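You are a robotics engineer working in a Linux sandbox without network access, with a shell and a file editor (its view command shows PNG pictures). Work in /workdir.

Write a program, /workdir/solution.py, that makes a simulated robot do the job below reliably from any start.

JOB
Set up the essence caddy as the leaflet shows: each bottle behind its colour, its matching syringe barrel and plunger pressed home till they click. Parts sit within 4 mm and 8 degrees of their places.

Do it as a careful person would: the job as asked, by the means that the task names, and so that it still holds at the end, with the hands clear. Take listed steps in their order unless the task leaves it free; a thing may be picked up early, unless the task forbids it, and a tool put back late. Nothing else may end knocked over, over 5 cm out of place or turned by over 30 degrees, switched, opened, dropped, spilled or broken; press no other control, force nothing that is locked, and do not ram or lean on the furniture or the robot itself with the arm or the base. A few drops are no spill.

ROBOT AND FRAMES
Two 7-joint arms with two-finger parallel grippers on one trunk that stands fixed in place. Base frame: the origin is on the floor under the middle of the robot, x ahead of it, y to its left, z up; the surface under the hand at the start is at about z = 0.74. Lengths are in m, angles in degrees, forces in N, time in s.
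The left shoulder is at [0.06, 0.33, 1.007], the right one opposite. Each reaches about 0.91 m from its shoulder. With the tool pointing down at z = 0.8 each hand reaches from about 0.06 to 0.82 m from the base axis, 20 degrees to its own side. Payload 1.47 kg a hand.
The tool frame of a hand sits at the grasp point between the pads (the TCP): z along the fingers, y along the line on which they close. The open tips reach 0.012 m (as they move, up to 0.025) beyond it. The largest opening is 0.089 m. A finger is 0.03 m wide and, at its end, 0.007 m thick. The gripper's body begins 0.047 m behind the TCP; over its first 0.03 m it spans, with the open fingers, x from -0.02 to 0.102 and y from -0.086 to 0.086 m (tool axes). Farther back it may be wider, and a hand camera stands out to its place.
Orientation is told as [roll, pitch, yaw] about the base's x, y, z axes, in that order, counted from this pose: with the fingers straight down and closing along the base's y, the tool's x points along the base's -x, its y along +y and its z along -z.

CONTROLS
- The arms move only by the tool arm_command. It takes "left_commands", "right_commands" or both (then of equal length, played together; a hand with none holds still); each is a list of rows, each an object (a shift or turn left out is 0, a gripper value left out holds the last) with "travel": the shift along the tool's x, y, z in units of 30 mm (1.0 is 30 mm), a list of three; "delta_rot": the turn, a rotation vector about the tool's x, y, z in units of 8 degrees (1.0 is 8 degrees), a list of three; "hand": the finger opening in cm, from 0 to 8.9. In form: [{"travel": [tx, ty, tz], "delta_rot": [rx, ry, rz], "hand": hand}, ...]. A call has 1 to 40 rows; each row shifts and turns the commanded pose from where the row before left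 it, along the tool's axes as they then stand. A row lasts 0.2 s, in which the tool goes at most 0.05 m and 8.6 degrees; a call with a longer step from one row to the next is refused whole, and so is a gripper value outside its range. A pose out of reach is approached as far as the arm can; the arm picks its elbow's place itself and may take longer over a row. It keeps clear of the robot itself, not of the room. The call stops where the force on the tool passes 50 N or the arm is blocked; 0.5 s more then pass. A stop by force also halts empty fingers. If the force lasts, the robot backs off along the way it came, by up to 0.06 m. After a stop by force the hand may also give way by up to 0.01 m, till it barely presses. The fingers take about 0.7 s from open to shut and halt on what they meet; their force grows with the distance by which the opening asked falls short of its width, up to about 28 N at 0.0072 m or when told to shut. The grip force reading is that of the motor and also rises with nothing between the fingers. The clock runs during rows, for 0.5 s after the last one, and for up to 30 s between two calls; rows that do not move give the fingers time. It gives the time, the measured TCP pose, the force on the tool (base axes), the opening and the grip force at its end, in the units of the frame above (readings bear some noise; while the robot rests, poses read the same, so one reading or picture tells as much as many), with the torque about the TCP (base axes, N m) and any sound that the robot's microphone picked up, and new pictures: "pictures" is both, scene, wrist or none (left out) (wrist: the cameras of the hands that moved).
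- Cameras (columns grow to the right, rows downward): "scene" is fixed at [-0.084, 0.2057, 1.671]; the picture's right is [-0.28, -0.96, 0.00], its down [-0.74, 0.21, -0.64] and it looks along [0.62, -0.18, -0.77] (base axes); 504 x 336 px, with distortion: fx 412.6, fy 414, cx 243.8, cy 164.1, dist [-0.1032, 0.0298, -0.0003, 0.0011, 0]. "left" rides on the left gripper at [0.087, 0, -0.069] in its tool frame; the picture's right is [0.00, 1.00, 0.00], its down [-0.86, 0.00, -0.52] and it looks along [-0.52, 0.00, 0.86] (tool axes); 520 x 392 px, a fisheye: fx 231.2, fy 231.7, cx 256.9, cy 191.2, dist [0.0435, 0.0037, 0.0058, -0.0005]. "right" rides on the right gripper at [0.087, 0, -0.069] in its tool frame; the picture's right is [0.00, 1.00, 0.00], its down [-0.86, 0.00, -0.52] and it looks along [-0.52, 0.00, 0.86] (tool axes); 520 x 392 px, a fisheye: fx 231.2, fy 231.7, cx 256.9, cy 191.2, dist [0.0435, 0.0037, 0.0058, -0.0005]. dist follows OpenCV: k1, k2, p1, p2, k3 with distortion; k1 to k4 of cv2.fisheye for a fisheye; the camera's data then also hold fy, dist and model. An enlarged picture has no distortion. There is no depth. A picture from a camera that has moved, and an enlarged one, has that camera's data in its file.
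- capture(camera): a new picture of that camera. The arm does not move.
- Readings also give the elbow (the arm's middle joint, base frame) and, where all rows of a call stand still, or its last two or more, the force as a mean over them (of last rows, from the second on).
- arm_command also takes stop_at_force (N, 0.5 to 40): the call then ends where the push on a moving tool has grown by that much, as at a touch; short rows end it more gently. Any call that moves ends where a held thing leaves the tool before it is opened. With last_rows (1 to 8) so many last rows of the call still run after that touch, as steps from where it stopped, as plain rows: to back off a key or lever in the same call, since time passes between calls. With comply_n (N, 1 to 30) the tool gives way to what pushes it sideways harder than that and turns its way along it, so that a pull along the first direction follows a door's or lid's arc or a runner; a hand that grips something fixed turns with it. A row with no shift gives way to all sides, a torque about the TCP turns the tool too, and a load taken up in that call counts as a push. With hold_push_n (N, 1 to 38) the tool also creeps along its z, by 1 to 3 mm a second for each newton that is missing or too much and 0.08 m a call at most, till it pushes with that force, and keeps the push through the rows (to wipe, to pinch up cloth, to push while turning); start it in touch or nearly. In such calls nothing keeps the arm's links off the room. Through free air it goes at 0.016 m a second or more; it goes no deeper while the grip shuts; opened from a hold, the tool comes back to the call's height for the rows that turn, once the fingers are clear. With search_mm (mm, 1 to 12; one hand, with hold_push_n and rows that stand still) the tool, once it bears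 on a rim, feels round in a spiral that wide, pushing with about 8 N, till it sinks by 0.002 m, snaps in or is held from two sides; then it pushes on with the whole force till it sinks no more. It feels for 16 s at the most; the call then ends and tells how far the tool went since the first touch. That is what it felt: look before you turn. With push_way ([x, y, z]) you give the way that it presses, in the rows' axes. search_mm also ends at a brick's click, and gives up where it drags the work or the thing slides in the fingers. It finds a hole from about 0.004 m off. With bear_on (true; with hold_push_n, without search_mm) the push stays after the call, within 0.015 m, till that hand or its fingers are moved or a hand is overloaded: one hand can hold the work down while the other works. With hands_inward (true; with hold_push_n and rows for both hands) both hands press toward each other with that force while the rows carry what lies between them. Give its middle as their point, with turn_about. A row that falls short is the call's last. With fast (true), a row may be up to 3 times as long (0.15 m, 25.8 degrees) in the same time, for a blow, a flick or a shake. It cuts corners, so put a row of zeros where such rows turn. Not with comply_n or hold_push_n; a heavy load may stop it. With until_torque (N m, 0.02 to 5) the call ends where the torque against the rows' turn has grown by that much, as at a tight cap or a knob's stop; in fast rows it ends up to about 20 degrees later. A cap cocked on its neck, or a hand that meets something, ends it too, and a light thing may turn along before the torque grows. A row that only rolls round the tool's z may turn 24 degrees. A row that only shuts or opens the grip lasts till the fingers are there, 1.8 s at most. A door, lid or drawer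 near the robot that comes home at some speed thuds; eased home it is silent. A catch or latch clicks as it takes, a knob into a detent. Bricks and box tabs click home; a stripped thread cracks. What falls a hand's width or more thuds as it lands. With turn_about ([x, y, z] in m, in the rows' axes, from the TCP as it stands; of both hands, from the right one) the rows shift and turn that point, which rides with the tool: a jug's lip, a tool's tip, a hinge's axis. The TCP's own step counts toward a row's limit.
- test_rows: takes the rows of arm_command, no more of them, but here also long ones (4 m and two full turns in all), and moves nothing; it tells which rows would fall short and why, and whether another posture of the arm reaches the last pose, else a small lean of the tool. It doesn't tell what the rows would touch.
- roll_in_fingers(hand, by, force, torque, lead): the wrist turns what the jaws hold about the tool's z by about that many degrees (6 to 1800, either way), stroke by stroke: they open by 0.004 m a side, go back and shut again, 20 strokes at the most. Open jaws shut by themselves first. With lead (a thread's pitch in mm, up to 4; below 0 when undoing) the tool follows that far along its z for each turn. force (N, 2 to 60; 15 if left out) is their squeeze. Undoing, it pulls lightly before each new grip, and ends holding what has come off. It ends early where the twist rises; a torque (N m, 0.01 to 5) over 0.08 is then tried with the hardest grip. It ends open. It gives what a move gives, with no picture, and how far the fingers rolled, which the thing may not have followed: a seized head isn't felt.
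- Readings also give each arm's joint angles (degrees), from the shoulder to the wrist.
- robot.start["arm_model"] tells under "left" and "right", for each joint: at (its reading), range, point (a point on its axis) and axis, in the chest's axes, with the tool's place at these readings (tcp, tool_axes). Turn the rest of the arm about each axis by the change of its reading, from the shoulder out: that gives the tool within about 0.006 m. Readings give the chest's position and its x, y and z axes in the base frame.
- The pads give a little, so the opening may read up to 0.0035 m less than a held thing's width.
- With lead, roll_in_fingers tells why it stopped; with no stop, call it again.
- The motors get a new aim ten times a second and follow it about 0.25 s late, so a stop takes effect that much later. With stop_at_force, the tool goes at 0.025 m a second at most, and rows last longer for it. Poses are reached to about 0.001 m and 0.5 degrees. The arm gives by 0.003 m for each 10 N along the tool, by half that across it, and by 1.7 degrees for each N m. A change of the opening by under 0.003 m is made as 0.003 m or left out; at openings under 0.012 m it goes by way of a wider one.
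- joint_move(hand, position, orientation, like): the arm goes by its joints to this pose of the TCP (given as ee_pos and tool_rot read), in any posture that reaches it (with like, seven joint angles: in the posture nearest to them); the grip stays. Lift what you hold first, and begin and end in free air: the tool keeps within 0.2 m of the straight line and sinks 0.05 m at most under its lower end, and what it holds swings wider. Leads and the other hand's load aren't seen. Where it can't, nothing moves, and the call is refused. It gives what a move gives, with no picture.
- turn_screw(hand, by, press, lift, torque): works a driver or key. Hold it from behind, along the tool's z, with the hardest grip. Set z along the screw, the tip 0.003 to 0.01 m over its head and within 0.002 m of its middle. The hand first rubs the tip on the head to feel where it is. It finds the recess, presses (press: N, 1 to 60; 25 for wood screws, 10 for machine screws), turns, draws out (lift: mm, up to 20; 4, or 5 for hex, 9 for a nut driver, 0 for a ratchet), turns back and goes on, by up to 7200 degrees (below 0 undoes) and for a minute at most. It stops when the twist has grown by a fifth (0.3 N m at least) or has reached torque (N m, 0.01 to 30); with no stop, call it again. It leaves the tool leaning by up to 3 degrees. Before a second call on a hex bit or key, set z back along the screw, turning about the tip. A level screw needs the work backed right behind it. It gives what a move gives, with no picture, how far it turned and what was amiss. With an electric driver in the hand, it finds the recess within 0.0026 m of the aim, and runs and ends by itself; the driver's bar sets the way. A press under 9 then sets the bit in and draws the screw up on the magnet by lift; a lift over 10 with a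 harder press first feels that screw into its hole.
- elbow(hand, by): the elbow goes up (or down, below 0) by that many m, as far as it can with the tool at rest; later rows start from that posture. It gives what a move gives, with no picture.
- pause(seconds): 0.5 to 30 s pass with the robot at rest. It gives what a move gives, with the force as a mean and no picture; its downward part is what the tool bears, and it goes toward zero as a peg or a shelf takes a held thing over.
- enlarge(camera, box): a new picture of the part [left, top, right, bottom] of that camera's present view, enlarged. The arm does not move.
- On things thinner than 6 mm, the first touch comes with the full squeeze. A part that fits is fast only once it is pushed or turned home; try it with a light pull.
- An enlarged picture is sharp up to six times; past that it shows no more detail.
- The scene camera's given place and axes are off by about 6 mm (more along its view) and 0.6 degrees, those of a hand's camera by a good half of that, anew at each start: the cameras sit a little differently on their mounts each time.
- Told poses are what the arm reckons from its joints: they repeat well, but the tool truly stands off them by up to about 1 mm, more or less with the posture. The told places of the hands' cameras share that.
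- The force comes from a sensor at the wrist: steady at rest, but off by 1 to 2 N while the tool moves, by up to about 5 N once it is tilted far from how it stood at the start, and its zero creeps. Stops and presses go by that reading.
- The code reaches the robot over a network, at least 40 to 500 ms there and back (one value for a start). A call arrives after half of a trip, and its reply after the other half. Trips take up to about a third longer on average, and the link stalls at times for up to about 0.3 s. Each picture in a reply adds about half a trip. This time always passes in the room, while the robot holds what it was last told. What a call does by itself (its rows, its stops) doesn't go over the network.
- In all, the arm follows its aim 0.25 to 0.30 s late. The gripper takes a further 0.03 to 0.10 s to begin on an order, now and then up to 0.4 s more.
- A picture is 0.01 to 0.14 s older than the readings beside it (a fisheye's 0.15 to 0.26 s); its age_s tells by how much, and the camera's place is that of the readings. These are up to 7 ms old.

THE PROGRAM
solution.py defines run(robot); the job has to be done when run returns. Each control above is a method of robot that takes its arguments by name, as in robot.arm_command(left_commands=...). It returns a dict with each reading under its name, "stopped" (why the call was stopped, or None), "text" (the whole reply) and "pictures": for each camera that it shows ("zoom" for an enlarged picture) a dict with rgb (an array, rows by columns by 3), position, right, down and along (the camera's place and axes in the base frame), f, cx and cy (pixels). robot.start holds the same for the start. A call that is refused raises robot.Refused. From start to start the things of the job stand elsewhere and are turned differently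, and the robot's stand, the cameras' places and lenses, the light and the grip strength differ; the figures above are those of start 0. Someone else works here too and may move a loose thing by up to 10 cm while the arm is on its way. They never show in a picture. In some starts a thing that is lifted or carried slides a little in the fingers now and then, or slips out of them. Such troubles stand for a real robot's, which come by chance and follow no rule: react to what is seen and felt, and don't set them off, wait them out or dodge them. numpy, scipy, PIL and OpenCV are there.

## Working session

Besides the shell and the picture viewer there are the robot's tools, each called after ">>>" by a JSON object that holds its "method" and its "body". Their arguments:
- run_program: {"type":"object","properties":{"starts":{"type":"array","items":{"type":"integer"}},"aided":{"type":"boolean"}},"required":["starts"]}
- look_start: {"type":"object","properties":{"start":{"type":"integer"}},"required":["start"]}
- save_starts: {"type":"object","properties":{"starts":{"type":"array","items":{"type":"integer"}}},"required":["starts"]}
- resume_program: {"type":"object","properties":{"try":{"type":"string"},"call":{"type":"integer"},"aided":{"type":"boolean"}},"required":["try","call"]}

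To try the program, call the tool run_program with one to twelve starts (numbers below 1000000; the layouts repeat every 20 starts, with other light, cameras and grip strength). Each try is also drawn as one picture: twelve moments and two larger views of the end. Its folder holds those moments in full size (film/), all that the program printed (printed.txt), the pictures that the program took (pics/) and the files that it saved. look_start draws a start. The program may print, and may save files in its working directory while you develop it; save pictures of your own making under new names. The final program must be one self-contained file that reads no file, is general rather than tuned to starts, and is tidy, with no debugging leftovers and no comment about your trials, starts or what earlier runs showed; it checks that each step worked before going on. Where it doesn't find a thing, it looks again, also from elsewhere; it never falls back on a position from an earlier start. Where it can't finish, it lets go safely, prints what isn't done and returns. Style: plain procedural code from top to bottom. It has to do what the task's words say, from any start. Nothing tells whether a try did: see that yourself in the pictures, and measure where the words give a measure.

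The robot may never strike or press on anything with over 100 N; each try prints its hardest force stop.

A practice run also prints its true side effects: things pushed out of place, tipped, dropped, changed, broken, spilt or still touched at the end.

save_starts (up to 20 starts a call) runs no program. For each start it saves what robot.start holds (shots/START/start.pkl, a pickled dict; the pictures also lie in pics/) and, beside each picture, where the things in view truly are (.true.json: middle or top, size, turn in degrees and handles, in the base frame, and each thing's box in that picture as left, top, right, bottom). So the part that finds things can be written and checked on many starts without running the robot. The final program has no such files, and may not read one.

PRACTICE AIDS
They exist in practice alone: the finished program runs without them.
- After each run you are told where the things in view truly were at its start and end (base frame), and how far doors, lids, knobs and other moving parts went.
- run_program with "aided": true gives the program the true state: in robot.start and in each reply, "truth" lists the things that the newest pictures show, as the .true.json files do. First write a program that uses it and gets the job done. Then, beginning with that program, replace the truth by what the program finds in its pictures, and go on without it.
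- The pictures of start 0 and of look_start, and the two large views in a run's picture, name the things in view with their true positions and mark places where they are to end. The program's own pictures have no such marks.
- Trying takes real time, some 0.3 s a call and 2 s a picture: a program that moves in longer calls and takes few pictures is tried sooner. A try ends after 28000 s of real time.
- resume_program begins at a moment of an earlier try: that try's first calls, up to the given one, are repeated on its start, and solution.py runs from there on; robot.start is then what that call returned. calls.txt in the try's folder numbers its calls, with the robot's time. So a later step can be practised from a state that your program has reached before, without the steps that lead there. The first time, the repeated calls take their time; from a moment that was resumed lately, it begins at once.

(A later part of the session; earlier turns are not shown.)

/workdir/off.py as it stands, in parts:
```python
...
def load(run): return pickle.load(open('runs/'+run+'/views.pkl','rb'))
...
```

```bash
cd /workdir && sed -n '/#557 plan/,/#570 /p;/#468 plan/,/#480 /p' runs/025_start61/log.txt | cut -c1-200; python3 - <<'EOF'
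import pickle,numpy as np
L=pickle.load(open('layouts.pkl','rb'))
for s,T in L.items():
    c=T['marble essence caddy']; l=T.get('essence caddy leaflet')
    print(s,np.round(c[0],3),c[2], l and (np.round(l[0]-c[0],3).tolist(),np.round(l[1],3).tolist(),l[2]))
EOF
for d in runs/025_start62 runs/025_start68; do echo == $d; grep -E "DROPPED|plan|grip|FAILED|clicked|TROUBLE|Trace|END|unflip" $d/log.txt | sed 's/ settled.*//; s/; the commanded pose.*\(None\|thud\) \[/ \1 [/' | cut -c1-150 | sed -n '/DROPPED (.ba/,$p' | head -40; done
```

```text
725.0 #468 plan ('plunger', 'blue') cost 120.0 [0.054 0.022] [84. 10.  2.] [20.  0. 90.]
747.4 #475     ! stopped in row 10 (right hand): the force on the tool changed by as much as was asked None
755.6 #481 caddy 1 share 0.93 ERR [ 0.1 -1.5] -0.4 [ 0.2 -0.5 -6.1 -3.6 -0.5 -0.9]
758.1 #484 spot top ('plunger', 'blue') score 0.08 ERR [-42.9 115.8 137. ] true tilt 88
764.1 #491 spot ('plunger', 'blue') 0.34 ERR [-9.7 15.2 44. ] true tilt 88
764.1 #491 spot ('plunger', 'blue') 0.16 ERR [-7.7 59.2 44. ] true tilt 88
764.1 #491 spot ('plunger', 'blue') 0.15 ERR [12.3 37.2 44. ] true tilt 88
765.5 #493 spot top ('plunger', 'blue') score 0.23 ERR [-0.2 26.7 44. ] true tilt 88
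766.9 #495 spot top ('plunger', 'blue') score 0.08 ERR [-1.2 45.7 44. ] true tilt 88
768.2 #497 spot top ('plunger', 'blue') score 0.24 ERR [ 4.8 32.2 44. ] true tilt 88
768.2 #497 fallen? ('plunger', 'blue') 0.54 ERR [ 1.1 -1.5  2.6] true tilt 88 seen 80
778.8 #503 fallen ('plunger', 'blue') 0.47 ERR [ 0.1 -0.8 -0.6] true tilt 88 seen 87 settled ERR [ 0.1 -0.8 -0.3] true tilt 88 seen 88
778.8 #503 plan ('plunger', 'blue') cost 147.6 [0.054 0.022] [84. 10.  2.] [20.  0. 90.]
798.0 #508     ! stopped in row 12 (right hand): the force on the tool changed by as much as was asked None
801.4 #510 plan ('plunger', 'red') cost 1.2 [0.    0.004] [-10.   0.  15.] [50.  0. 15.]
808.2 #514 spot top ('plunger', 'red') score 1.00 ERR [-2.6 -2.9 -0. ] true tilt 0
808.2 #514 top ('plunger', 'red') share 1.00 ERR [-2.2 -2.4 -0. ] true tilt 0
815.5 #521 spot top ('plunger', 'red') score 0.86 ERR [-1.7 -2.4 -0. ] true tilt 0
820.0 #523 grip ('plunger', 'red') 0.0175 21.5 [-34.3, -24.7, 64.9, 160.1, 34.3, 22.7, 9.8]
828.4 #528     !  thud
828.4 #528 TROUBLE None thud [([0.401, 0.3799, 1.0808], 0.0889, [0.4, -0.6, -0.7]), ([0.4398, 0.0521, 0.976], 0.0384, [-1.3, -1.3, -0.2])]
832.1 #531 DROPPED ('plunger', 'red') [0.441, 0.055, 0.809] 0 [0.77, 0.848]
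832.1 #531 FAILED ('plunger', 'red') holds False 0.0084 foot [0.4411 0.0528 0.8938] from [ 0.3988 -0.2134  0.746 ]
838.0 #536 caddy 1 share 0.93 ERR [ 0.3 -1.6] -0.5 [ 0.2 -0.5 -6.1 -3.6 -0.5 -0.9]
840.6 #539 spot top ('plunger', 'red') score 0.10 ERR [ 5.3 35.2 69. ] true tilt 0
846.8 #546 spot ('plunger', 'red') 0.25 ERR [ 94.1 -34.2 -24. ] true tilt 0
846.8 #546 spot ('plunger', 'red') 0.18 ERR [-91.9 287.8 -24. ] true tilt 0
848.7 #548 spot top ('plunger', 'red') score 0.23 ERR [101.1 -41.2 -24. ] true tilt 0
851.5 #549     ! stopped in row 10 (left hand): the force on the tool passed its limit at 54 N (the readings are from after the stop) (hand on the other arm) None
851.5 #549 TROUBLE stopped in row 10 (left hand): the force on the tool passed its limit at 54 N (the readings are from after the stop) (hand on the other arm); the commanded pose is now the measured 
851.5 #549 GO FAILED right [0.32  0.275 1.04 ] [67.  0. 10.] off [ 29.7 -17.7  -7.7] [59.  5. 14.] [21.2, 37.5, 61.5, 77.5, -33.7, 68.4, 22.8]
851.5 #550 spot top ('plunger', 'red') score 0.00 ERR [-120.9  258.8  -24. ] true tilt 0
851.5 #550 fallen? ('plunger', 'red') 0.69 ERR [ 1.3 -0.5 -1. ] true tilt 0 seen 1
862.8 #557 fallen ('plunger', 'red') 0.68 ERR [ 0.7 -1.1  2.5] true tilt 0 seen 1 settled ERR [ 0.4 -1.5 -0. ] true tilt 0
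862.8 #557 plan ('plunger', 'red') cost 18.9 [0.    0.004] [80.  0. 10.] [50.  0. 10.]
862.8 #557 plan ('plunger', 'red') cost 18.9 [0.    0.004] [80.  0. 10.] [50.  0. 10.]
871.2 #560 spot top ('plunger', 'red') score 0.99 ERR [-0.1 -1.  -0. ] true tilt 0
871.2 #560 spot top ('plunger', 'red') score 0.99 ERR [-0.1 -1.  -0. ] true tilt 0
871.2 #560 top ('plunger', 'red') share 1.00 ERR [ 0.6 -1.6 -0. ] true tilt 0
871.2 #560 top ('plunger', 'red') share 1.00 ERR [ 0.6 -1.6 -0. ] true tilt 0
876.9 #565 spot top ('plunger', 'red') score 0.31 ERR [ 9.6 -6.6 -0. ] true tilt 0
876.9 #565 spot top ('plunger', 'red') score 0.31 ERR [ 9.6 -6.6 -0. ] true tilt 0
881.5 #569 caddy 1 share 0.92 ERR [-0.1 -0.4] -0.3 [ 0.2 -0.5 -6.1 -3.6 -0.5 -0.9]
881.5 #569 caddy 1 share 0.92 ERR [-0.1 -0.4] -0.3 [ 0.2 -0.5 -6.1 -3.6 -0.5 -0.9]
884.0 #572 spot top ('plunger', 'red') score 0.09 ERR [ 4.7 36.4 69. ] true tilt 0
884.0 #572 spot top ('plunger', 'red') score 0.09 ERR [ 4.7 36.4 69. ] true tilt 0
890.4 #579 spot ('plunger', 'red') 0.21 ERR [ 94.4 -43.5 -24. ] true tilt 0
890.4 #579 spot ('plunger', 'red') 0.21 ERR [ 94.4 -43.5 -24. ] true tilt 0
890.4 #579 spot ('plunger', 'red') 0.17 ERR [-89.6 288.5 -24. ] true tilt 0
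890.4 #579 spot ('plunger', 'red') 0.17 ERR [-89.6 288.5 -24. ] true tilt 0
890.4 #579 spot ('plunger', 'red') 0.17 ERR [-111.6  302.5  -24. ] true tilt 0
890.4 #579 spot ('plunger', 'red') 0.17 ERR [-111.6  302.5  -24. ] true tilt 0
892.2 #581 spot top ('plunger', 'red') score 0.24 ERR [100.9 -42.5 -24. ] true tilt 0
892.2 #581 spot top ('plunger', 'red') score 0.24 ERR [100.9 -42.5 -24. ] true tilt 0
895.2 #583 spot top ('plunger', 'red') score 0.00 ERR [-118.6  259.5  -24. ] true tilt 0
895.2 #583 spot top ('plunger', 'red') score 0.00 ERR [-118.6  259.5  -24. ] true tilt 0
896.5 #585 spot top ('plunger', 'red') score 0.00 ERR [-140.6  273.5  -24. ] true tilt 0
896.5 #585 spot top ('plunger', 'red') score 0.00 ERR [-140.6  273.5  -24. ] true tilt 0
896.5 #585 fallen? ('plunger', 'red') 0.70 ERR [ 1.  -0.7  0.7] true tilt 0 seen 1
896.5 #585 fallen? ('plunger', 'red') 0.70 ERR [ 1.  -0.7  0.7] true tilt 0 seen 1
908.1 #591 fallen ('plunger', 'red') 0.68 ERR [ 0.3 -1.3  2.7] true tilt 0 seen 0 settled ERR [ 0.3 -1.4 -0. ] true tilt 0
908.1 #591 fallen ('plunger', 'red') 0.68 ERR [ 0.3 -1.3  2.7] true tilt 0 seen 0 settled ERR [ 0.3 -1.4 -0. ] true tilt 0
908.1 #591 plan ('plunger', 'red') cost 22.3 [0.    0.004] [80.  0.  5.] [50.  0.  5.]
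908.1 #591 plan ('plunger', 'red') cost 22.3 [0.    0.004] [80.  0.  5.] [50.  0.  5.]
916.1 #594 spot top ('plunger', 'red') score 0.99 ERR [ 0.8 -0.9 -0. ] true tilt 0
916.1 #594 spot top ('plunger', 'red') score 0.99 ERR [ 0.8 -0.9 -0. ] true tilt 0
916.1 #594 top ('plunger', 'red') share 1.00 ERR [ 1.1 -1.8 -0. ] true tilt 0
916.1 #594 top ('plunger', 'red') share 1.00 ERR [ 1.1 -1.8 -0. ] true tilt 0
921.4 #599 spot top ('plunger', 'red') score 0.49 ERR [ 1.6 11.2 -0. ] true tilt 0
921.4 #599 spot top ('plunger', 'red') score 0.49 ERR [ 1.6 11.2 -0. ] true tilt 0
926.1 #603 caddy 1 share 0.94 ERR [ 0.1 -0.6] -0.4 [ 0.2 -0.5 -6.1 -3.6 -0.5 -0.9]
926.1 #603 caddy 1 share 0.94 ERR [ 0.1 -0.6] -0.4 [ 0.2 -0.5 -6.1 -3.6 -0.5 -0.9]
928.7 #606 spot top ('plunger', 'red') score 0.10 ERR [ 8.5 34.2 69. ] true tilt 0
928.7 #606 spot top ('plunger', 'red') score 0.10 ERR [ 8.5 34.2 69. ] true tilt 0
935.2 #613 spot ('plunger', 'red') 0.27 ERR [ 94.3 -33.4 -24. ] true tilt 0
935.2 #613 spot ('plunger', 'red') 0.27 ERR [ 94.3 -33.4 -24. ] true tilt 0
935.2 #613 spot ('plunger', 'red') 0.17 ERR [-91.7 288.6 -24. ] true tilt 0
935.2 #613 spot ('plunger', 'red') 0.17 ERR [-91.7 288.6 -24. ] true tilt 0
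935.2 #613 spot ('plunger', 'red') 0.16 ERR [-105.7  310.6  -24. ] true tilt 0
935.2 #613 spot ('plunger', 'red') 0.16 ERR [-105.7  310.6  -24. ] true tilt 0
937.0 #615 spot top ('plunger', 'red') score 0.24 ERR [101.8 -41.4 -24. ] true tilt 0
937.0 #615 spot top ('plunger', 'red') score 0.24 ERR [101.8 -41.4 -24. ] true tilt 0
939.9 #617 spot top ('plunger', 'red') score 0.00 ERR [-120.7  259.6  -24. ] true tilt 0
939.9 #617 spot top ('plunger', 'red') score 0.00 ERR [-120.7  259.6  -24. ] true tilt 0
941.3 #619 spot top ('plunger', 'red') score 0.00 ERR [-134.7  281.6  -24. ] true tilt 0
941.3 #619 spot top ('plunger', 'red') score 0.00 ERR [-134.7  281.6  -24. ] true tilt 0
941.3 #619 fallen? ('plunger', 'red') 0.65 ERR [0.8 0.4 1.7] true tilt 0 seen 1
941.3 #619 fallen? ('plunger', 'red') 0.65 ERR [0.8 0.4 1.7] true tilt 0 seen 1
953.3 #625 fallen ('plunger', 'red') 0.67 ERR [-0.2 -1.6  1.6] true tilt 0 seen 1 settled ERR [-0.5 -1.7 -0. ] true tilt 0
953.3 #625 fallen ('plunger', 'red') 0.67 ERR [-0.2 -1.6  1.6] true tilt 0 seen 1 settled ERR [-0.5 -1.7 -0. ] true tilt 0
953.3 #625 plan ('plunger', 'red') cost 26.1 [0.    0.004] [-80.   0.  30.] [50.  0. 30.]
953.3 #625 plan ('plunger', 'red') cost 26.1 [0.    0.004] [-80.   0.  30.] [50.  0. 30.]
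965.0 #628 spot top ('plunger', 'red') score 0.99 ERR [-0.   0.8 -0. ] true tilt 0
965.0 #628 spot top ('plunger', 'red') score 0.99 ERR [-0.   0.8 -0. ] true tilt 0
965.0 #628 top ('plunger', 'red') share 1.00 ERR [-0.1 -0.1 -0. ] true tilt 0
965.0 #628 top ('plunger', 'red') share 1.00 ERR [-0.1 -0.1 -0. ] true tilt 0
968.9 #632 spot top ('plunger', 'red') score 0.96 ERR [-1.6 -0.1 -0. ] true tilt 0
968.9 #632 spot top ('plunger', 'red') score 0.96 ERR [-1.6 -0.1 -0. ] true tilt 0
971.5 #633     ! stopped in row 10 (right hand): the force on the tool changed by as much as was asked None
971.5 #633     ! stopped in row 10 (right hand): the force on the tool changed by as much as was asked None
980.9 #639 caddy 1 share 0.92 ERR [-0.5 -0.6] -0.3 [ 0.2 -0.5 -6.1 -3.6 -0.5 -0.9]
980.9 #639 caddy 1 share 0.92 ERR [-0.5 -0.6] -0.3 [ 0.2 -0.5 -6.1 -3.6 -0.5 -0.9]
982.2 #641 spot top ('plunger', 'blue') score 0.08 ERR [-40.  121.7 137. ] true tilt 88
982.2 #641 spot top ('plunger', 'blue') score 0.08 ERR [-40.  121.7 137. ] true tilt 88
988.2 #648 spot ('plunger', 'blue') 0.34 ERR [-10.1  15.5  44. ] true tilt 88
988.2 #648 spot ('plunger', 'blue') 0.34 ERR [-10.1  15.5  44. ] true tilt 88
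989.6 #650 spot top ('plunger', 'blue') score 0.24 ERR [-0.6 27.  44. ] true tilt 88
989.6 #650 spot top ('plunger', 'blue') score 0.24 ERR [-0.6 27.  44. ] true tilt 88
989.6 #650 fallen? ('plunger', 'blue') 0.53 ERR [-0.2 -0.9  1.3] true tilt 88 seen 81
989.6 #650 fallen? ('plunger', 'blue') 0.53 ERR [-0.2 -0.9  1.3] true tilt 88 seen 81
1000.1 #656 fallen ('plunger', 'blue') 0.45 ERR [-0.2 -0.3  0.5] true tilt 88 seen 86 settled ERR [-0.2 -0.4 -0.3] true tilt 88 seen 88
1000.1 #656 fallen ('plunger', 'blue') 0.45 ERR [-0.2 -0.3  0.5] true tilt 88 seen 86 settled ERR [-0.2 -0.4 -0.3] true tilt 88 seen 88
1000.1 #656 fallen? ('plunger', 'blue') 0.53 ERR [-0.2 -1.1  0.3] true tilt 88 seen 81
1000.1 #656 fallen? ('plunger', 'blue') 0.53 ERR [-0.2 -1.1  0.3] true tilt 88 seen 81
1016.9 #662 fallen ('plunger', 'blue') 0.41 ERR [-0.8 -0.7 -0.5] true tilt 88 seen 85 settled ERR [-0.8 -0.8 -0.3] true tilt 88 seen 88
1016.9 #662 fallen ('plunger', 'blue') 0.41 ERR [-0.8 -0.7 -0.5] true tilt 88 seen 85 settled ERR [-0.8 -0.8 -0.3] true tilt 88 seen 88
1016.9 #662 fallen? ('plunger', 'blue') 0.53 ERR [-0.1 -0.9  1.8] true tilt 88 seen 81
1016.9 #662 fallen? ('plunger', 'blue') 0.53 ERR [-0.1 -0.9  1.8] true tilt 88 seen 81
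1034.3 #668 fallen ('plunger', 'blue') 0.43 ERR [ 0.2 -0.4  0.4] true tilt 88 seen 87 settled ERR [ 0.2 -0.4 -0.3] true tilt 88 seen 88
1034.3 #668 fallen ('plunger', 'blue') 0.43 ERR [ 0.2 -0.4  0.4] true tilt 88 seen 87 settled ERR [ 0.2 -0.4 -0.3] true tilt 88 seen 88
1046.3 #674 spot ('plunger', 'blue') 0.36 ERR [  9.9 -10.5  44. ] true tilt 88
1046.3 #674 spot ('plunger', 'blue') 0.36 ERR [  9.9 -10.5  44. ] true tilt 88
1046.3 #674 spot ('plunger', 'blue') 0.34 ERR [-10.1  15.5  44. ] true tilt 88
1046.3 #674 spot ('plunger', 'blue') 0.34 ERR [-10.1  15.5  44. ] true tilt 88
1046.3 #674 spot ('plunger', 'blue') 0.16 ERR [ 7.9 93.5 44. ] true tilt 88
1046.3 #674 spot ('plunger', 'blue') 0.16 ERR [ 7.9 93.5 44. ] true tilt 88
1048.7 #676 spot top ('plunger', 'blue') score 0.31 ERR [  0.4 -22.   44. ] true tilt 88
1048.7 #676 spot top ('plunger', 'blue') score 0.31 ERR [  0.4 -22.   44. ] true tilt 88
1048.7 #676 top ('plunger', 'blue') share 0.17 ERR [ -0.6 -23.4  44. ] true tilt 88
1048.7 #676 top ('plunger', 'blue') share 0.17 ERR [ -0.6 -23.4  44. ] true tilt 88
1050.3 #678 spot top ('plunger', 'blue') score 0.00 ERR [22.4 97.  44. ] true tilt 88
1050.3 #678 spot top ('plunger', 'blue') score 0.00 ERR [22.4 97.  44. ] true tilt 88
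1050.3 #678 fallen? ('plunger', 'blue') 0.48 ERR [ 0.7 -0.4 -0.1] true tilt 88 seen 87
1050.3 #678 fallen? ('plunger', 'blue') 0.48 ERR [ 0.7 -0.4 -0.1] true tilt 88 seen 87
1064.4 #684 fallen ('plunger', 'blue') 0.43 ERR [-0.7 -0.8  0.5] true tilt 88 seen 86 settled ERR [-0.7 -0.8 -0.3] true tilt 88 seen 88
1064.4 #684 fallen ('plunger', 'blue') 0.43 ERR [-0.7 -0.8  0.5] true tilt 88 seen 86 settled ERR [-0.7 -0.8 -0.3] true tilt 88 seen 88
1064.4 #684 fallen? ('plunger', 'blue') 0.48 ERR [ 0.7 -0.4 -0.2] true tilt 88 seen 86
1064.4 #684 fallen? ('plunger', 'blue') 0.48 ERR [ 0.7 -0.4 -0.2] true tilt 88 seen 86
1084.9 #690 fallen ('plunger', 'blue') 0.45 ERR [ 0.1 -0.7  0. ] true tilt 88 seen 87 settled ERR [ 0.1 -0.7 -0.3] true tilt 88 seen 88
1084.9 #690 fallen ('plunger', 'blue') 0.45 ERR [ 0.1 -0.7  0. ] true tilt 88 seen 87 settled ERR [ 0.1 -0.7 -0.3] true tilt 88 seen 88
1084.9 #690 plan ('plunger', 'blue') cost 139.2 [0.054 0.022] [85. 10.  2.] [20.  0. 90.]
1084.9 #690 plan ('plunger', 'blue') cost 139.2 [0.054 0.022] [85. 10.  2.] [20.  0. 90.]
1102.1 #694     ! stopped in row 12 (right hand): the force on the tool changed by as much as was asked None
1102.1 #694     ! stopped in row 12 (right hand): the force on the tool changed by as much as was asked None
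1110.2 #700 caddy 1 share 0.92 ERR [-0.2 -0.4] -0.3 [ 0.2 -0.5 -6.1 -3.6 -0.5 -0.9]
1110.2 #700 caddy 1 share 0.92 ERR [-0.2 -0.4] -0.3 [ 0.2 -0.5 -6.1 -3.6 -0.5 -0.9]
1112.8 #703 spot top ('plunger', 'blue') score 0.08 ERR [-40.7 122.4 137. ] true tilt 88
1112.8 #703 spot top ('plunger', 'blue') score 0.08 ERR [-40.7 122.4 137. ] true tilt 88
1119.2 #710 spot ('plunger', 'blue') 0.34 ERR [-9.8 15.7 44. ] true tilt 88
1119.2 #710 spot ('plunger', 'blue') 0.34 ERR [-9.8 15.7 44. ] true tilt 88
1120.7 #712 spot top ('plunger', 'blue') score 0.25 ERR [-0.3 27.2 44. ] true tilt 88
1120.7 #712 spot top ('plunger', 'blue') score 0.25 ERR [-0.3 27.2 44. ] true tilt 88
1120.7 #712 fallen? ('plunger', 'blue') 0.53 ERR [-0.3 -0.7  0.8] true tilt 88 seen 84
1120.7 #712 fallen? ('plunger', 'blue') 0.53 ERR [-0.3 -0.7  0.8] true tilt 88 seen 84
1132.0 #718 fallen ('plunger', 'blue') 0.48 ERR [-0.3 -0.1  0.6] true tilt 88 seen 88 settled ERR [-0.3 -0.1 -0.3] true tilt 88 seen 88
1132.0 #718 fallen ('plunger', 'blue') 0.48 ERR [-0.3 -0.1  0.6] true tilt 88 seen 88 settled ERR [-0.3 -0.1 -0.3] true tilt 88 seen 88
1132.0 #718 plan ('plunger', 'blue') cost 150.1 [0.054 0.022] [85. 10.  2.] [20.  0. 90.]
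1132.0 #718 plan ('plunger', 'blue') cost 150.1 [0.054 0.022] [85. 10.  2.] [20.  0. 90.]
1154.1 #723     ! stopped in row 14 (right hand): the force on the tool changed by as much as was asked None
1154.1 #723     ! stopped in row 14 (right hand): the force on the tool changed by as much as was asked None
1162.5 #729 caddy 1 share 0.92 ERR [ 0.1 -0.9] -0.4 [ 0.2 -0.5 -6.1 -3.6 -0.5 -0.9]
1162.5 #729 caddy 1 share 0.92 ERR [ 0.1 -0.9] -0.4 [ 0.2 -0.5 -6.1 -3.6 -0.5 -0.9]
1165.1 #732 spot top ('plunger', 'blue') score 0.08 ERR [-40.9 119.5 137. ] true tilt 88
1165.1 #732 spot top ('plunger', 'blue') score 0.08 ERR [-40.9 119.5 137. ] true tilt 88
< truncated lines 165-245 >
...nger', 'red') 0.59 ERR [ 0.9 -1.9  1.5] true tilt 0 seen 1 settled ERR [ 1.1 -2.4 -0. ] true tilt 0
1356.6 #849 fallen ('plunger', 'red') 0.59 ERR [ 0.9 -1.9  1.5] true tilt 0 seen 1 settled ERR [ 1.1 -2.4 -0. ] true tilt 0
1356.6 #849 plan ('plunger', 'red') cost 30.0 [0.    0.004] [-70.   0.  40.] [60. -0. 40.]
1356.6 #849 plan ('plunger', 'red') cost 30.0 [0.    0.004] [-70.   0.  40.] [60. -0. 40.]
1367.8 #852 spot top ('plunger', 'red') score 0.96 ERR [-0.4  1.1 -0. ] true tilt 0
1367.8 #852 spot top ('plunger', 'red') score 0.96 ERR [-0.4  1.1 -0. ] true tilt 0
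1367.8 #852 top ('plunger', 'red') share 0.96 ERR [-0.5 -0.  -0. ] true tilt 0
1367.8 #852 top ('plunger', 'red') share 0.96 ERR [-0.5 -0.  -0. ] true tilt 0
1371.8 #856 spot top ('plunger', 'red') score 1.00 ERR [-2.5 -0.  -0. ] true tilt 0
1371.8 #856 spot top ('plunger', 'red') score 1.00 ERR [-2.5 -0.  -0. ] true tilt 0
1373.8 #857     ! stopped in row 7 (right hand): the force on the tool changed by as much as was asked None
1373.8 #857     ! stopped in row 7 (right hand): the force on the tool changed by as much as was asked None
1383.2 #863 caddy 1 share 0.92 ERR [ 0. -1.] -0.4 [ 0.2 -0.5 -6.1 -3.6 -0.5 -0.9]
1383.2 #863 caddy 1 share 0.92 ERR [ 0. -1.] -0.4 [ 0.2 -0.5 -6.1 -3.6 -0.5 -0.9]
1385.9 #866 spot top ('plunger', 'red') score 0.10 ERR [12.4 28.3 69. ] true tilt 0
1385.9 #866 spot top ('plunger', 'red') score 0.10 ERR [12.4 28.3 69. ] true tilt 0
1392.1 #873 spot ('plunger', 'red') 0.24 ERR [ 97.1 -34.4 -24. ] true tilt 0
1392.1 #873 spot ('plunger', 'red') 0.24 ERR [ 97.1 -34.4 -24. ] true tilt 0
1392.1 #873 spot ('plunger', 'red') 0.17 ERR [-90.9 289.6 -24. ] true tilt 0
1392.1 #873 spot ('plunger', 'red') 0.17 ERR [-90.9 289.6 -24. ] true tilt 0
1392.1 #873 spot ('plunger', 'red') 0.17 ERR [-112.9  303.6  -24. ] true tilt 0
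1392.1 #873 spot ('plunger', 'red') 0.17 ERR [-112.9  303.6  -24. ] true tilt 0
1393.9 #875 spot top ('plunger', 'red') score 0.24 ERR [102.1 -40.9 -24. ] true tilt 0
1393.9 #875 spot top ('plunger', 'red') score 0.24 ERR [102.1 -40.9 -24. ] true tilt 0
1396.7 #877 spot top ('plunger', 'red') score 0.00 ERR [-119.9  260.6  -24. ] true tilt 0
1396.7 #877 spot top ('plunger', 'red') score 0.00 ERR [-119.9  260.6  -24. ] true tilt 0
1398.0 #879 spot top ('plunger', 'red') score 0.00 ERR [-141.9  274.6  -24. ] true tilt 0
1398.0 #879 spot top ('plunger', 'red') score 0.00 ERR [-141.9  274.6  -24. ] true tilt 0
1398.0 #879 fallen? ('plunger', 'red') 0.69 ERR [ 1.  -0.1  0.9] true tilt 0 seen 1
1398.0 #879 fallen? ('plunger', 'red') 0.69 ERR [ 1.  -0.1  0.9] true tilt 0 seen 1
1410.3 #885 fallen ('plunger', 'red') 0.65 ERR [ 0.5 -1.7  2.8] true tilt 0 seen 0 settled ERR [ 0.3 -1.7 -0. ] true tilt 0
1410.3 #885 fallen ('plunger', 'red') 0.65 ERR [ 0.5 -1.7  2.8] true tilt 0 seen 0 settled ERR [ 0.3 -1.7 -0. ] true tilt 0
1410.3 #885 plan ('plunger', 'red') cost 29.5 [0.    0.004] [80.  0. 10.] [50.  0. 10.]
1410.3 #885 plan ('plunger', 'red') cost 29.5 [0.    0.004] [80.  0. 10.] [50.  0. 10.]
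1419.7 #888 spot top ('plunger', 'red') score 0.99 ERR [ 0.3 -0.7 -0. ] true tilt 0
1419.7 #888 spot top ('plunger', 'red') score 0.99 ERR [ 0.3 -0.7 -0. ] true tilt 0
1419.7 #888 top ('plunger', 'red') share 1.00 ERR [ 0.2 -1.7 -0. ] true tilt 0
1419.7 #888 top ('plunger', 'red') share 1.00 ERR [ 0.2 -1.7 -0. ] true tilt 0
1425.0 #893 spot top ('plunger', 'red') score 0.32 ERR [-13.8  -1.2  -0. ] true tilt 0
1425.0 #893 spot top ('plunger', 'red') score 0.32 ERR [-13.8  -1.2  -0. ] true tilt 0
1429.5 #897 caddy 1 share 0.90 ERR [-0.2 -0.4] -0.3 [ 0.2 -0.5 -6.1 -3.6 -0.5 -0.9]
1429.5 #897 caddy 1 share 0.90 ERR [-0.2 -0.4] -0.3 [ 0.2 -0.5 -6.1 -3.6 -0.5 -0.9]
1432.1 #900 spot top ('plunger', 'red') score 0.10 ERR [ 4.6 36.9 69. ] true tilt 0
1432.1 #900 spot top ('plunger', 'red') score 0.10 ERR [ 4.6 36.9 69. ] true tilt 0
1438.5 #907 spot ('plunger', 'red') 0.25 ERR [ 96.3 -33.7 -24. ] true tilt 0
1438.5 #907 spot ('plunger', 'red') 0.25 ERR [ 96.3 -33.7 -24. ] true tilt 0
1438.5 #907 spot ('plunger', 'red') 0.17 ERR [-91.7 288.3 -24. ] true tilt 0
1438.5 #907 spot ('plunger', 'red') 0.17 ERR [-91.7 288.3 -24. ] true tilt 0
1438.5 #907 spot ('plunger', 'red') 0.15 ERR [-105.7  310.3  -24. ] true tilt 0
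1438.5 #907 spot ('plunger', 'red') 0.15 ERR [-105.7  310.3  -24. ] true tilt 0
1440.4 #909 spot top ('plunger', 'red') score 0.24 ERR [104.3 -40.7 -24. ] true tilt 0
1440.4 #909 spot top ('plunger', 'red') score 0.24 ERR [104.3 -40.7 -24. ] true tilt 0
1443.2 #911 spot top ('plunger', 'red') score 0.00 ERR [-120.7  259.3  -24. ] true tilt 0
1443.2 #911 spot top ('plunger', 'red') score 0.00 ERR [-120.7  259.3  -24. ] true tilt 0
1444.5 #913 spot top ('plunger', 'red') score 0.00 ERR [-134.7  281.3  -24. ] true tilt 0
1444.5 #913 spot top ('plunger', 'red') score 0.00 ERR [-134.7  281.3  -24. ] true tilt 0
1444.5 #913 fallen? ('plunger', 'red') 0.66 ERR [1.  0.3 0.2] true tilt 0 seen 1
1444.5 #913 fallen? ('plunger', 'red') 0.66 ERR [1.  0.3 0.2] true tilt 0 seen 1
1456.1 #919 fallen ('plunger', 'red') 0.65 ERR [ 0.4 -1.8  1.5] true tilt 0 seen 0 settled ERR [ 0.3 -1.9 -0. ] true tilt 0
1456.1 #919 fallen ('plunger', 'red') 0.65 ERR [ 0.4 -1.8  1.5] true tilt 0 seen 0 settled ERR [ 0.3 -1.9 -0. ] true tilt 0
1456.1 #919 plan ('plunger', 'red') cost 32.5 [0.    0.004] [80.  0.  5.] [50.  0.  5.]
1456.1 #919 plan ('plunger', 'red') cost 32.5 [0.    0.004] [80.  0.  5.] [50.  0.  5.]
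1466.2 #922 spot top ('plunger', 'red') score 0.99 ERR [ 0.8 -0.9 -0. ] true tilt 0
1466.2 #922 spot top ('plunger', 'red') score 0.99 ERR [ 0.8 -0.9 -0. ] true tilt 0
1466.2 #922 top ('plunger', 'red') share 1.00 ERR [ 0.8 -1.8 -0. ] true tilt 0
1466.2 #922 top ('plunger', 'red') share 1.00 ERR [ 0.8 -1.8 -0. ] true tilt 0
1471.6 #927 spot top ('plunger', 'red') score 0.49 ERR [ 2.3 11.7 -0. ] true tilt 0
1471.6 #927 spot top ('plunger', 'red') score 0.49 ERR [ 2.3 11.7 -0. ] true tilt 0
1480.0 #932 END calls 932 pictures 274 lowest elbow 1.1301 real 1622
1480.0 #932 END calls 932 pictures 274 lowest elbow 1.1301 real 1622
0 [0.602 0.009 0.755] -146.0 ([0.101, -0.167, 0.118], [0.42, 0.193, 0.265], -136.0)
1 [0.437 0.013 0.755] -88.0 ([0.17, -0.032, 0.118], [0.42, 0.193, 0.265], -91.0)
2 [0.364 0.038 0.755] -84.0 ([0.197, 0.022, 0.118], [0.42, 0.193, 0.265], -90.0)
3 [0.389 0.107 0.755] -117.0 ([0.223, -0.018, 0.118], [0.42, 0.193, 0.265], -89.0)
4 [0.456 0.043 0.755] 71.0 ([0.197, 0.053, 0.118], [0.42, 0.193, 0.265], -89.0)
5 [0.462 0.045 0.755] -98.0 ([0.183, -0.028, 0.118], [0.42, 0.193, 0.265], -88.0)
6 [0.376 0.038 0.755] -86.0 ([0.181, 0.007, 0.118], [0.42, 0.193, 0.265], -91.0)
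7 [ 0.378 -0.022  0.755] -83.0 ([0.177, -0.071, 0.118], [0.42, 0.193, 0.265], -90.0)
8 [0.549 0.05  0.755] -83.0 ([0.194, 0.021, 0.118], [0.42, 0.193, 0.265], -92.0)
9 [0.437 0.039 0.755] -87.0 ([0.224, 0.021, 0.118], [0.42, 0.193, 0.265], -90.0)
10 [0.338 0.103 0.755] -112.0 ([0.225, 0.003, 0.118], [0.42, 0.193, 0.265], -90.0)
11 [0.417 0.056 0.755] -95.0 ([0.181, -0.018, 0.118], [0.42, 0.193, 0.265], -88.0)
12 [0.574 0.045 0.755] -98.0 None
13 [0.651 0.023 0.755] -137.0 ([0.147, -0.151, 0.118], [0.42, 0.193, 0.265], -132.0)
14 [0.396 0.13  0.755] -71.0 ([0.204, -0.009, 0.118], [0.42, 0.193, 0.265], -89.0)
15 [0.353 0.158 0.755] -92.0 ([0.204, 0.017, 0.118], [0.42, 0.193, 0.265], -93.0)
16 [0.33  0.118 0.755] -94.0 ([0.224, -0.023, 0.118], [0.42, 0.193, 0.265], -89.0)
17 [0.411 0.061 0.755] -92.0 ([0.193, 0.03, 0.118], [0.42, 0.193, 0.265], -90.0)
18 [0.652 0.052 0.755] -85.0 None
19 [0.382 0.    0.755] -86.0 ([0.229, 0.01, 0.118], [0.42, 0.193, 0.265], -90.0)
== runs/025_start62
361.7 #199 DROPPED ('barrel', 'orange') [0.347, -0.085, 0.778] 43 [0.727, 0.829]
361.7 #199 FAILED ('barrel', 'orange') holds False 0.0228 foot [ 0.3717 -0.0632  0.8825] from [ 0.3431 -0.1363  0.746 ]
391.2 #220 plan ('barrel', 'orange') cost 26.1 [0.043 0.012] [100. -20.  12.] [70.  0. 50.]
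417.6 #226 grip ('barrel', 'orange') 0.0208 24.1 [35.9, -1.7, 0.4, 165.9, -19.8, -7.0, -45.7]
743.1 #443 FAILED ('barrel', 'orange') holds True 0.0204 foot [ 0.3823 -0.0253  0.8022] from [ 0.3637 -0.1113  0.74  ]
793.1 #471 plan ('barrel', 'orange') cost 43.7 [0.054 0.004] [ 96. -30.  -7.] [ 0.  0. 80.]
824.6 #479 grip ('barrel', 'orange') 0.0204 24.8 [44.8, -0.2, 3.4, 154.8, -77.0, 25.7, 25.0]
1119.3 #678 FAILED ('barrel', 'orange') holds True 0.02 foot [ 0.3897 -0.0271  0.8349] from [ 0.3448 -0.1233  0.7792]
1179.9 #709 plan ('barrel', 'orange') cost 83.1 [0.065 0.019] [123. -29. -20.] [ 0.  0. 90.]
1213.1 #716 grip ('barrel', 'orange') 0.0212 24.3 [62.1, -2.9, -11.5, 158.3, -85.5, 27.9, 12.5]
1321.6 #786 plan ('barrel', 'blue') cost 7.0 [0.    0.004] [-40.   0.  10.] [60.  0. 10.]
1339.7 #797 grip ('barrel', 'blue') 0.0264 24.5 [72.6, -34.8, -52.8, 161.3, -50.7, 49.3, 101.1]
1370.1 #817 plan ('barrel', 'red') cost 2.0 [0.    0.004] [-20.   0.  10.] [60.  0. 10.]
1384.5 #826 grip ('barrel', 'red') 0.0228 24.3 [82.4, -28.2, -57.1, 160.6, -51.8, 40.8, 88.8]
1392.7 #831 TROUBLE None thud [([0.4009, 0.3796, 1.0803], 0.0884, [0.1, 0.2, 0.0]), ([0.3538, -0.0557, 0.9586], 0.0436, [-0.3, 0.9, 0.5])]
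1396.8 #834 DROPPED ('barrel', 'red') [0.357, -0.055, 0.806] 0 [0.77, 0.842]
1396.8 #834 FAILED ('barrel', 'red') holds False 0.0148 foot [ 0.355  -0.055   0.8831] from [ 0.343  -0.1861  0.746 ]
1424.2 #853 plan ('barrel', 'red') cost 9.7 [0.    0.004] [40.  0. -0.] [60.  0. -0.]
1464.7 #879 plan ('barrel', 'red') cost 13.6 [0.    0.004] [20.  0.  5.] [60.  0.  5.]
1505.1 #903 plan ('barrel', 'red') cost 16.0 [0.    0.004] [40.  0. 35.] [70.  0. 35.]
1527.4 #913 grip ('barrel', 'red') 0.0236 24.4 [88.6, -7.3, -57.5, 149.3, -125.1, -0.1, 114.6]
1556.3 #933 plan ('plunger', 'orange') cost 1.8 [0.    0.004] [70.  0. 15.] [40.  0. 15.]
1571.5 #943 grip ('plunger', 'orange') 0.0252 24.4 [81.5, -53.6, -75.3, 153.2, -54.0, 49.9, -20.7]
1579.8 #948 TROUBLE None thud [([0.4007, 0.3799, 1.0803], 0.0884, [0.1, 0.5, -0.2]), ([0.3896, -0.0631, 1.0049], 0.0456, [-0.4, 1.2, 0.8])]
1584.0 #951 DROPPED ('plunger', 'orange') [0.427, -0.078, 0.759] 78 [0.731, 0.788]
1584.0 #951 FAILED ('plunger', 'orange') holds False 0.0168 foot [ 0.3899 -0.0627  0.8944] from [ 0.3981 -0.2294  0.746 ]
2019.0 #1136 plan ('plunger', 'blue') cost 1.9 [0.    0.004] [50.  0. 15.] [50.  0. 15.]
2041.7 #1146 grip ('plunger', 'blue') 0.0204 25.3 [88.4, -23.8, -66.5, 155.2, -36.7, 25.4, 3.5]
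2084.0 #1171   clicked True top off by 0.0020
2085.7 #1172 plan ('plunger', 'red') cost 1.2 [0.    0.004] [ 0.  0. 15.] [60.  0. 15.]
2099.7 #1181 grip ('plunger', 'red') 0.0176 15.9 [67.1, -15.1, -46.4, 158.0, -43.1, 24.0, 58.8]
2107.9 #1186 TROUBLE None thud [([0.4007, 0.3799, 1.0803], 0.0884, [0.1, 0.5, -0.3]), ([0.3787, -0.0009, 0.9772], 0.0384, [-0.6, 1.2, 0.8])]
2112.0 #1189 DROPPED ('plunger', 'red') [0.38, -0.001, 0.809] 0 [0.77, 0.848]
2112.0 #1189 FAILED ('plunger', 'red') holds False 0.0088 foot [ 0.3791 -0.0009  0.8949] from [ 0.3959 -0.1832  0.746 ]
2143.6 #1212 plan ('plunger', 'red') cost 37.2 [0.    0.004] [90.  0. 35.] [80. -0. 35.]
2160.1 #1219 TROUBLE stopped in row 3 (right hand): the force on the tool passed its limit at 58 N (the readings are from after the stop) None [([0.40
2160.1 #1219 GO FAILED right [ 0.379 -0.002  0.885] [90.  0. 35.] off [ 5.2  0.8 10.8] [90. -1. 34.] [121.1, -45.6, -86.8, 143.8, -42.3, 25.1, -25.9]
2190.2 #1241 plan ('plunger', 'red') cost 45.6 [0.    0.004] [90.  0. 35.] [80. -0. 35.]
2206.7 #1248 TROUBLE stopped in row 3 (right hand): the force on the tool passed its limit at 58 N (the readings are from after the stop) None [([0.40
2206.7 #1248 GO FAILED right [ 0.379 -0.002  0.885] [90.  0. 35.] off [ 4.4  1.3 10.6] [90. -1. 34.] [122.2, -55.6, -87.1, 142.3, -56.2, 31.8, -16.6]
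== runs/025_start68
509.1 #257 DROPPED ('barrel', 'red') [0.524, -0.024, 0.806] 0 [0.77, 0.842]
509.1 #257 FAILED ('barrel', 'red') holds False 0.0147 foot [ 0.5247 -0.0242  0.8822] from [ 0.4968 -0.1695  0.746 ]
542.1 #278 plan ('barrel', 'red') cost 1.2 [0.    0.004] [10.  0. 15.] [50.  0. 15.]
561.0 #286 grip ('barrel', 'red') 0.0227 20.2 [34.5, 17.2, 0.2, 120.6, -13.4, 29.3, 35.6]
598.7 #308 plan ('plunger', 'blue') cost 2.1 [0.    0.004] [-20.   0.  15.] [40.  0. 15.]
615.5 #318 grip ('plunger', 'blue') 0.0199 20.9 [32.6, 15.2, -8.6, 123.4, -15.4, 31.4, 56.9]
624.8 #323 TROUBLE None thud [([0.3992, 0.3807, 1.0797], 0.0886, [-0.1, 0.2, 0.2]), ([0.5579, -0.0401, 0.9939], 0.0413, [-0.4, 0.0, -0.3])]
629.3 #326 DROPPED ('plunger', 'blue') [0.613, -0.024, 0.749] 88 [0.735, 0.762]
629.3 #326 FAILED ('plunger', 'blue') holds False 0.0119 foot [ 0.5587 -0.0411  0.8957] from [ 0.5555 -0.1334  0.746 ]
660.0 #345 plan ('plunger', 'blue') cost 595.5 [0.032 0.022] [95. 10.  2.] [40.  0. 90.]
716.0 #371 plan ('plunger', 'blue') cost 642.0 [0.032 0.022] [95. 10.  2.] [40.  0. 90.]
774.4 #399 plan ('plunger', 'blue') cost 656.0 [0.043 0.022] [95.  0.  2.] [40.  0. 90.]
801.5 #405 plan ('plunger', 'red') cost 1.8 [0.    0.004] [70.  0. 15.] [40.  0. 15.]
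818.3 #415 grip ('plunger', 'red') 0.0171 20.7 [19.0, 14.9, -5.0, 125.7, 25.1, 33.6, -76.1]
827.9 #420 TROUBLE None thud [([0.3992, 0.3807, 1.0797], 0.0886, [-0.1, 0.3, 0.3]), ([0.5505, 0.0, 0.9768], 0.0381, [-0.4, -0.5, -0.1])]
832.2 #423 DROPPED ('plunger', 'red') [0.552, 0.018, 0.807] 26 [0.767, 0.846]
832.2 #423 FAILED ('plunger', 'red') holds False 0.0084 foot [0.5505 0.0012 0.895 ] from [ 0.5478 -0.1783  0.746 ]
867.8 #446 plan ('plunger', 'red') cost 68.1 [0.032 0.022] [78.  0. 54.] [20.  0. 80.]
895.3 #454 grip ('plunger', 'red') 0.0101 28.3 [44.0, 27.5, -22.4, 118.4, 98.2, 49.1, -132.1]
906.4 #458 TROUBLE None thud [([0.3993, 0.3808, 1.0797], 0.0886, [-0.1, 0.3, 0.3]), ([0.5314, 0.1157, 1.0128], 0.0101, [-2.2, -0.4, -1.4])]
963.6 #491   clicked True top off by 0.0005
1004.9 #513 plan ('bottle', 'orange') cost 48.2 [0.032 0.012] [-27.  -0.  70.] [-90.   0. -20.]
1066.4 #540 plan ('bottle', 'orange') cost 49.3 [0.032 0.012] [153.   0. -20.] [20.  0. 70.]
1139.5 #569 plan ('bottle', 'orange') cost 50.2 [0.032 0.016] [153.   0. -40.] [30.  0. 50.]
1208.6 #597 plan ('bottle', 'orange') cost 50.4 [0.032 0.016] [154.   0. -30.] [20.  0. 60.]
1286.3 #632 plan ('plunger', 'blue') cost 659.5 [0.032 0.022] [95. 10.  2.] [40.  0. 90.]
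1347.4 #658 TROUBLE stopped in row 7 (left hand): the force on the tool passed its limit at 52 N (the readings are from after the stop) (hand on the o
1347.4 #658 GO FAILED right [0.427 0.389 1.02 ] [63.  0. 40.] off [ 31.2 -25.8   1.3] [66.  5. 43.] [68.3, 41.3, -14.4, 68.5, 33.2, 31.6, -25.2]
1375.8 #670 plan ('plunger', 'blue') cost 666.5 [0.032 0.022] [95. 10.  2.] [40.  0. 90.]
1445.7 #703 plan ('plunger', 'blue') cost 670.9 [0.043 0.022] [95. 10.  2.] [40.  0. 90.]
1509.2 #733 plan ('plunger', 'blue') cost 671.8 [0.043 0.022] [95. 10.  2.] [40.  0. 90.]
1546.2 #745 END calls 745 pictures 201 lowest elbow 0.9581 real 1444
```

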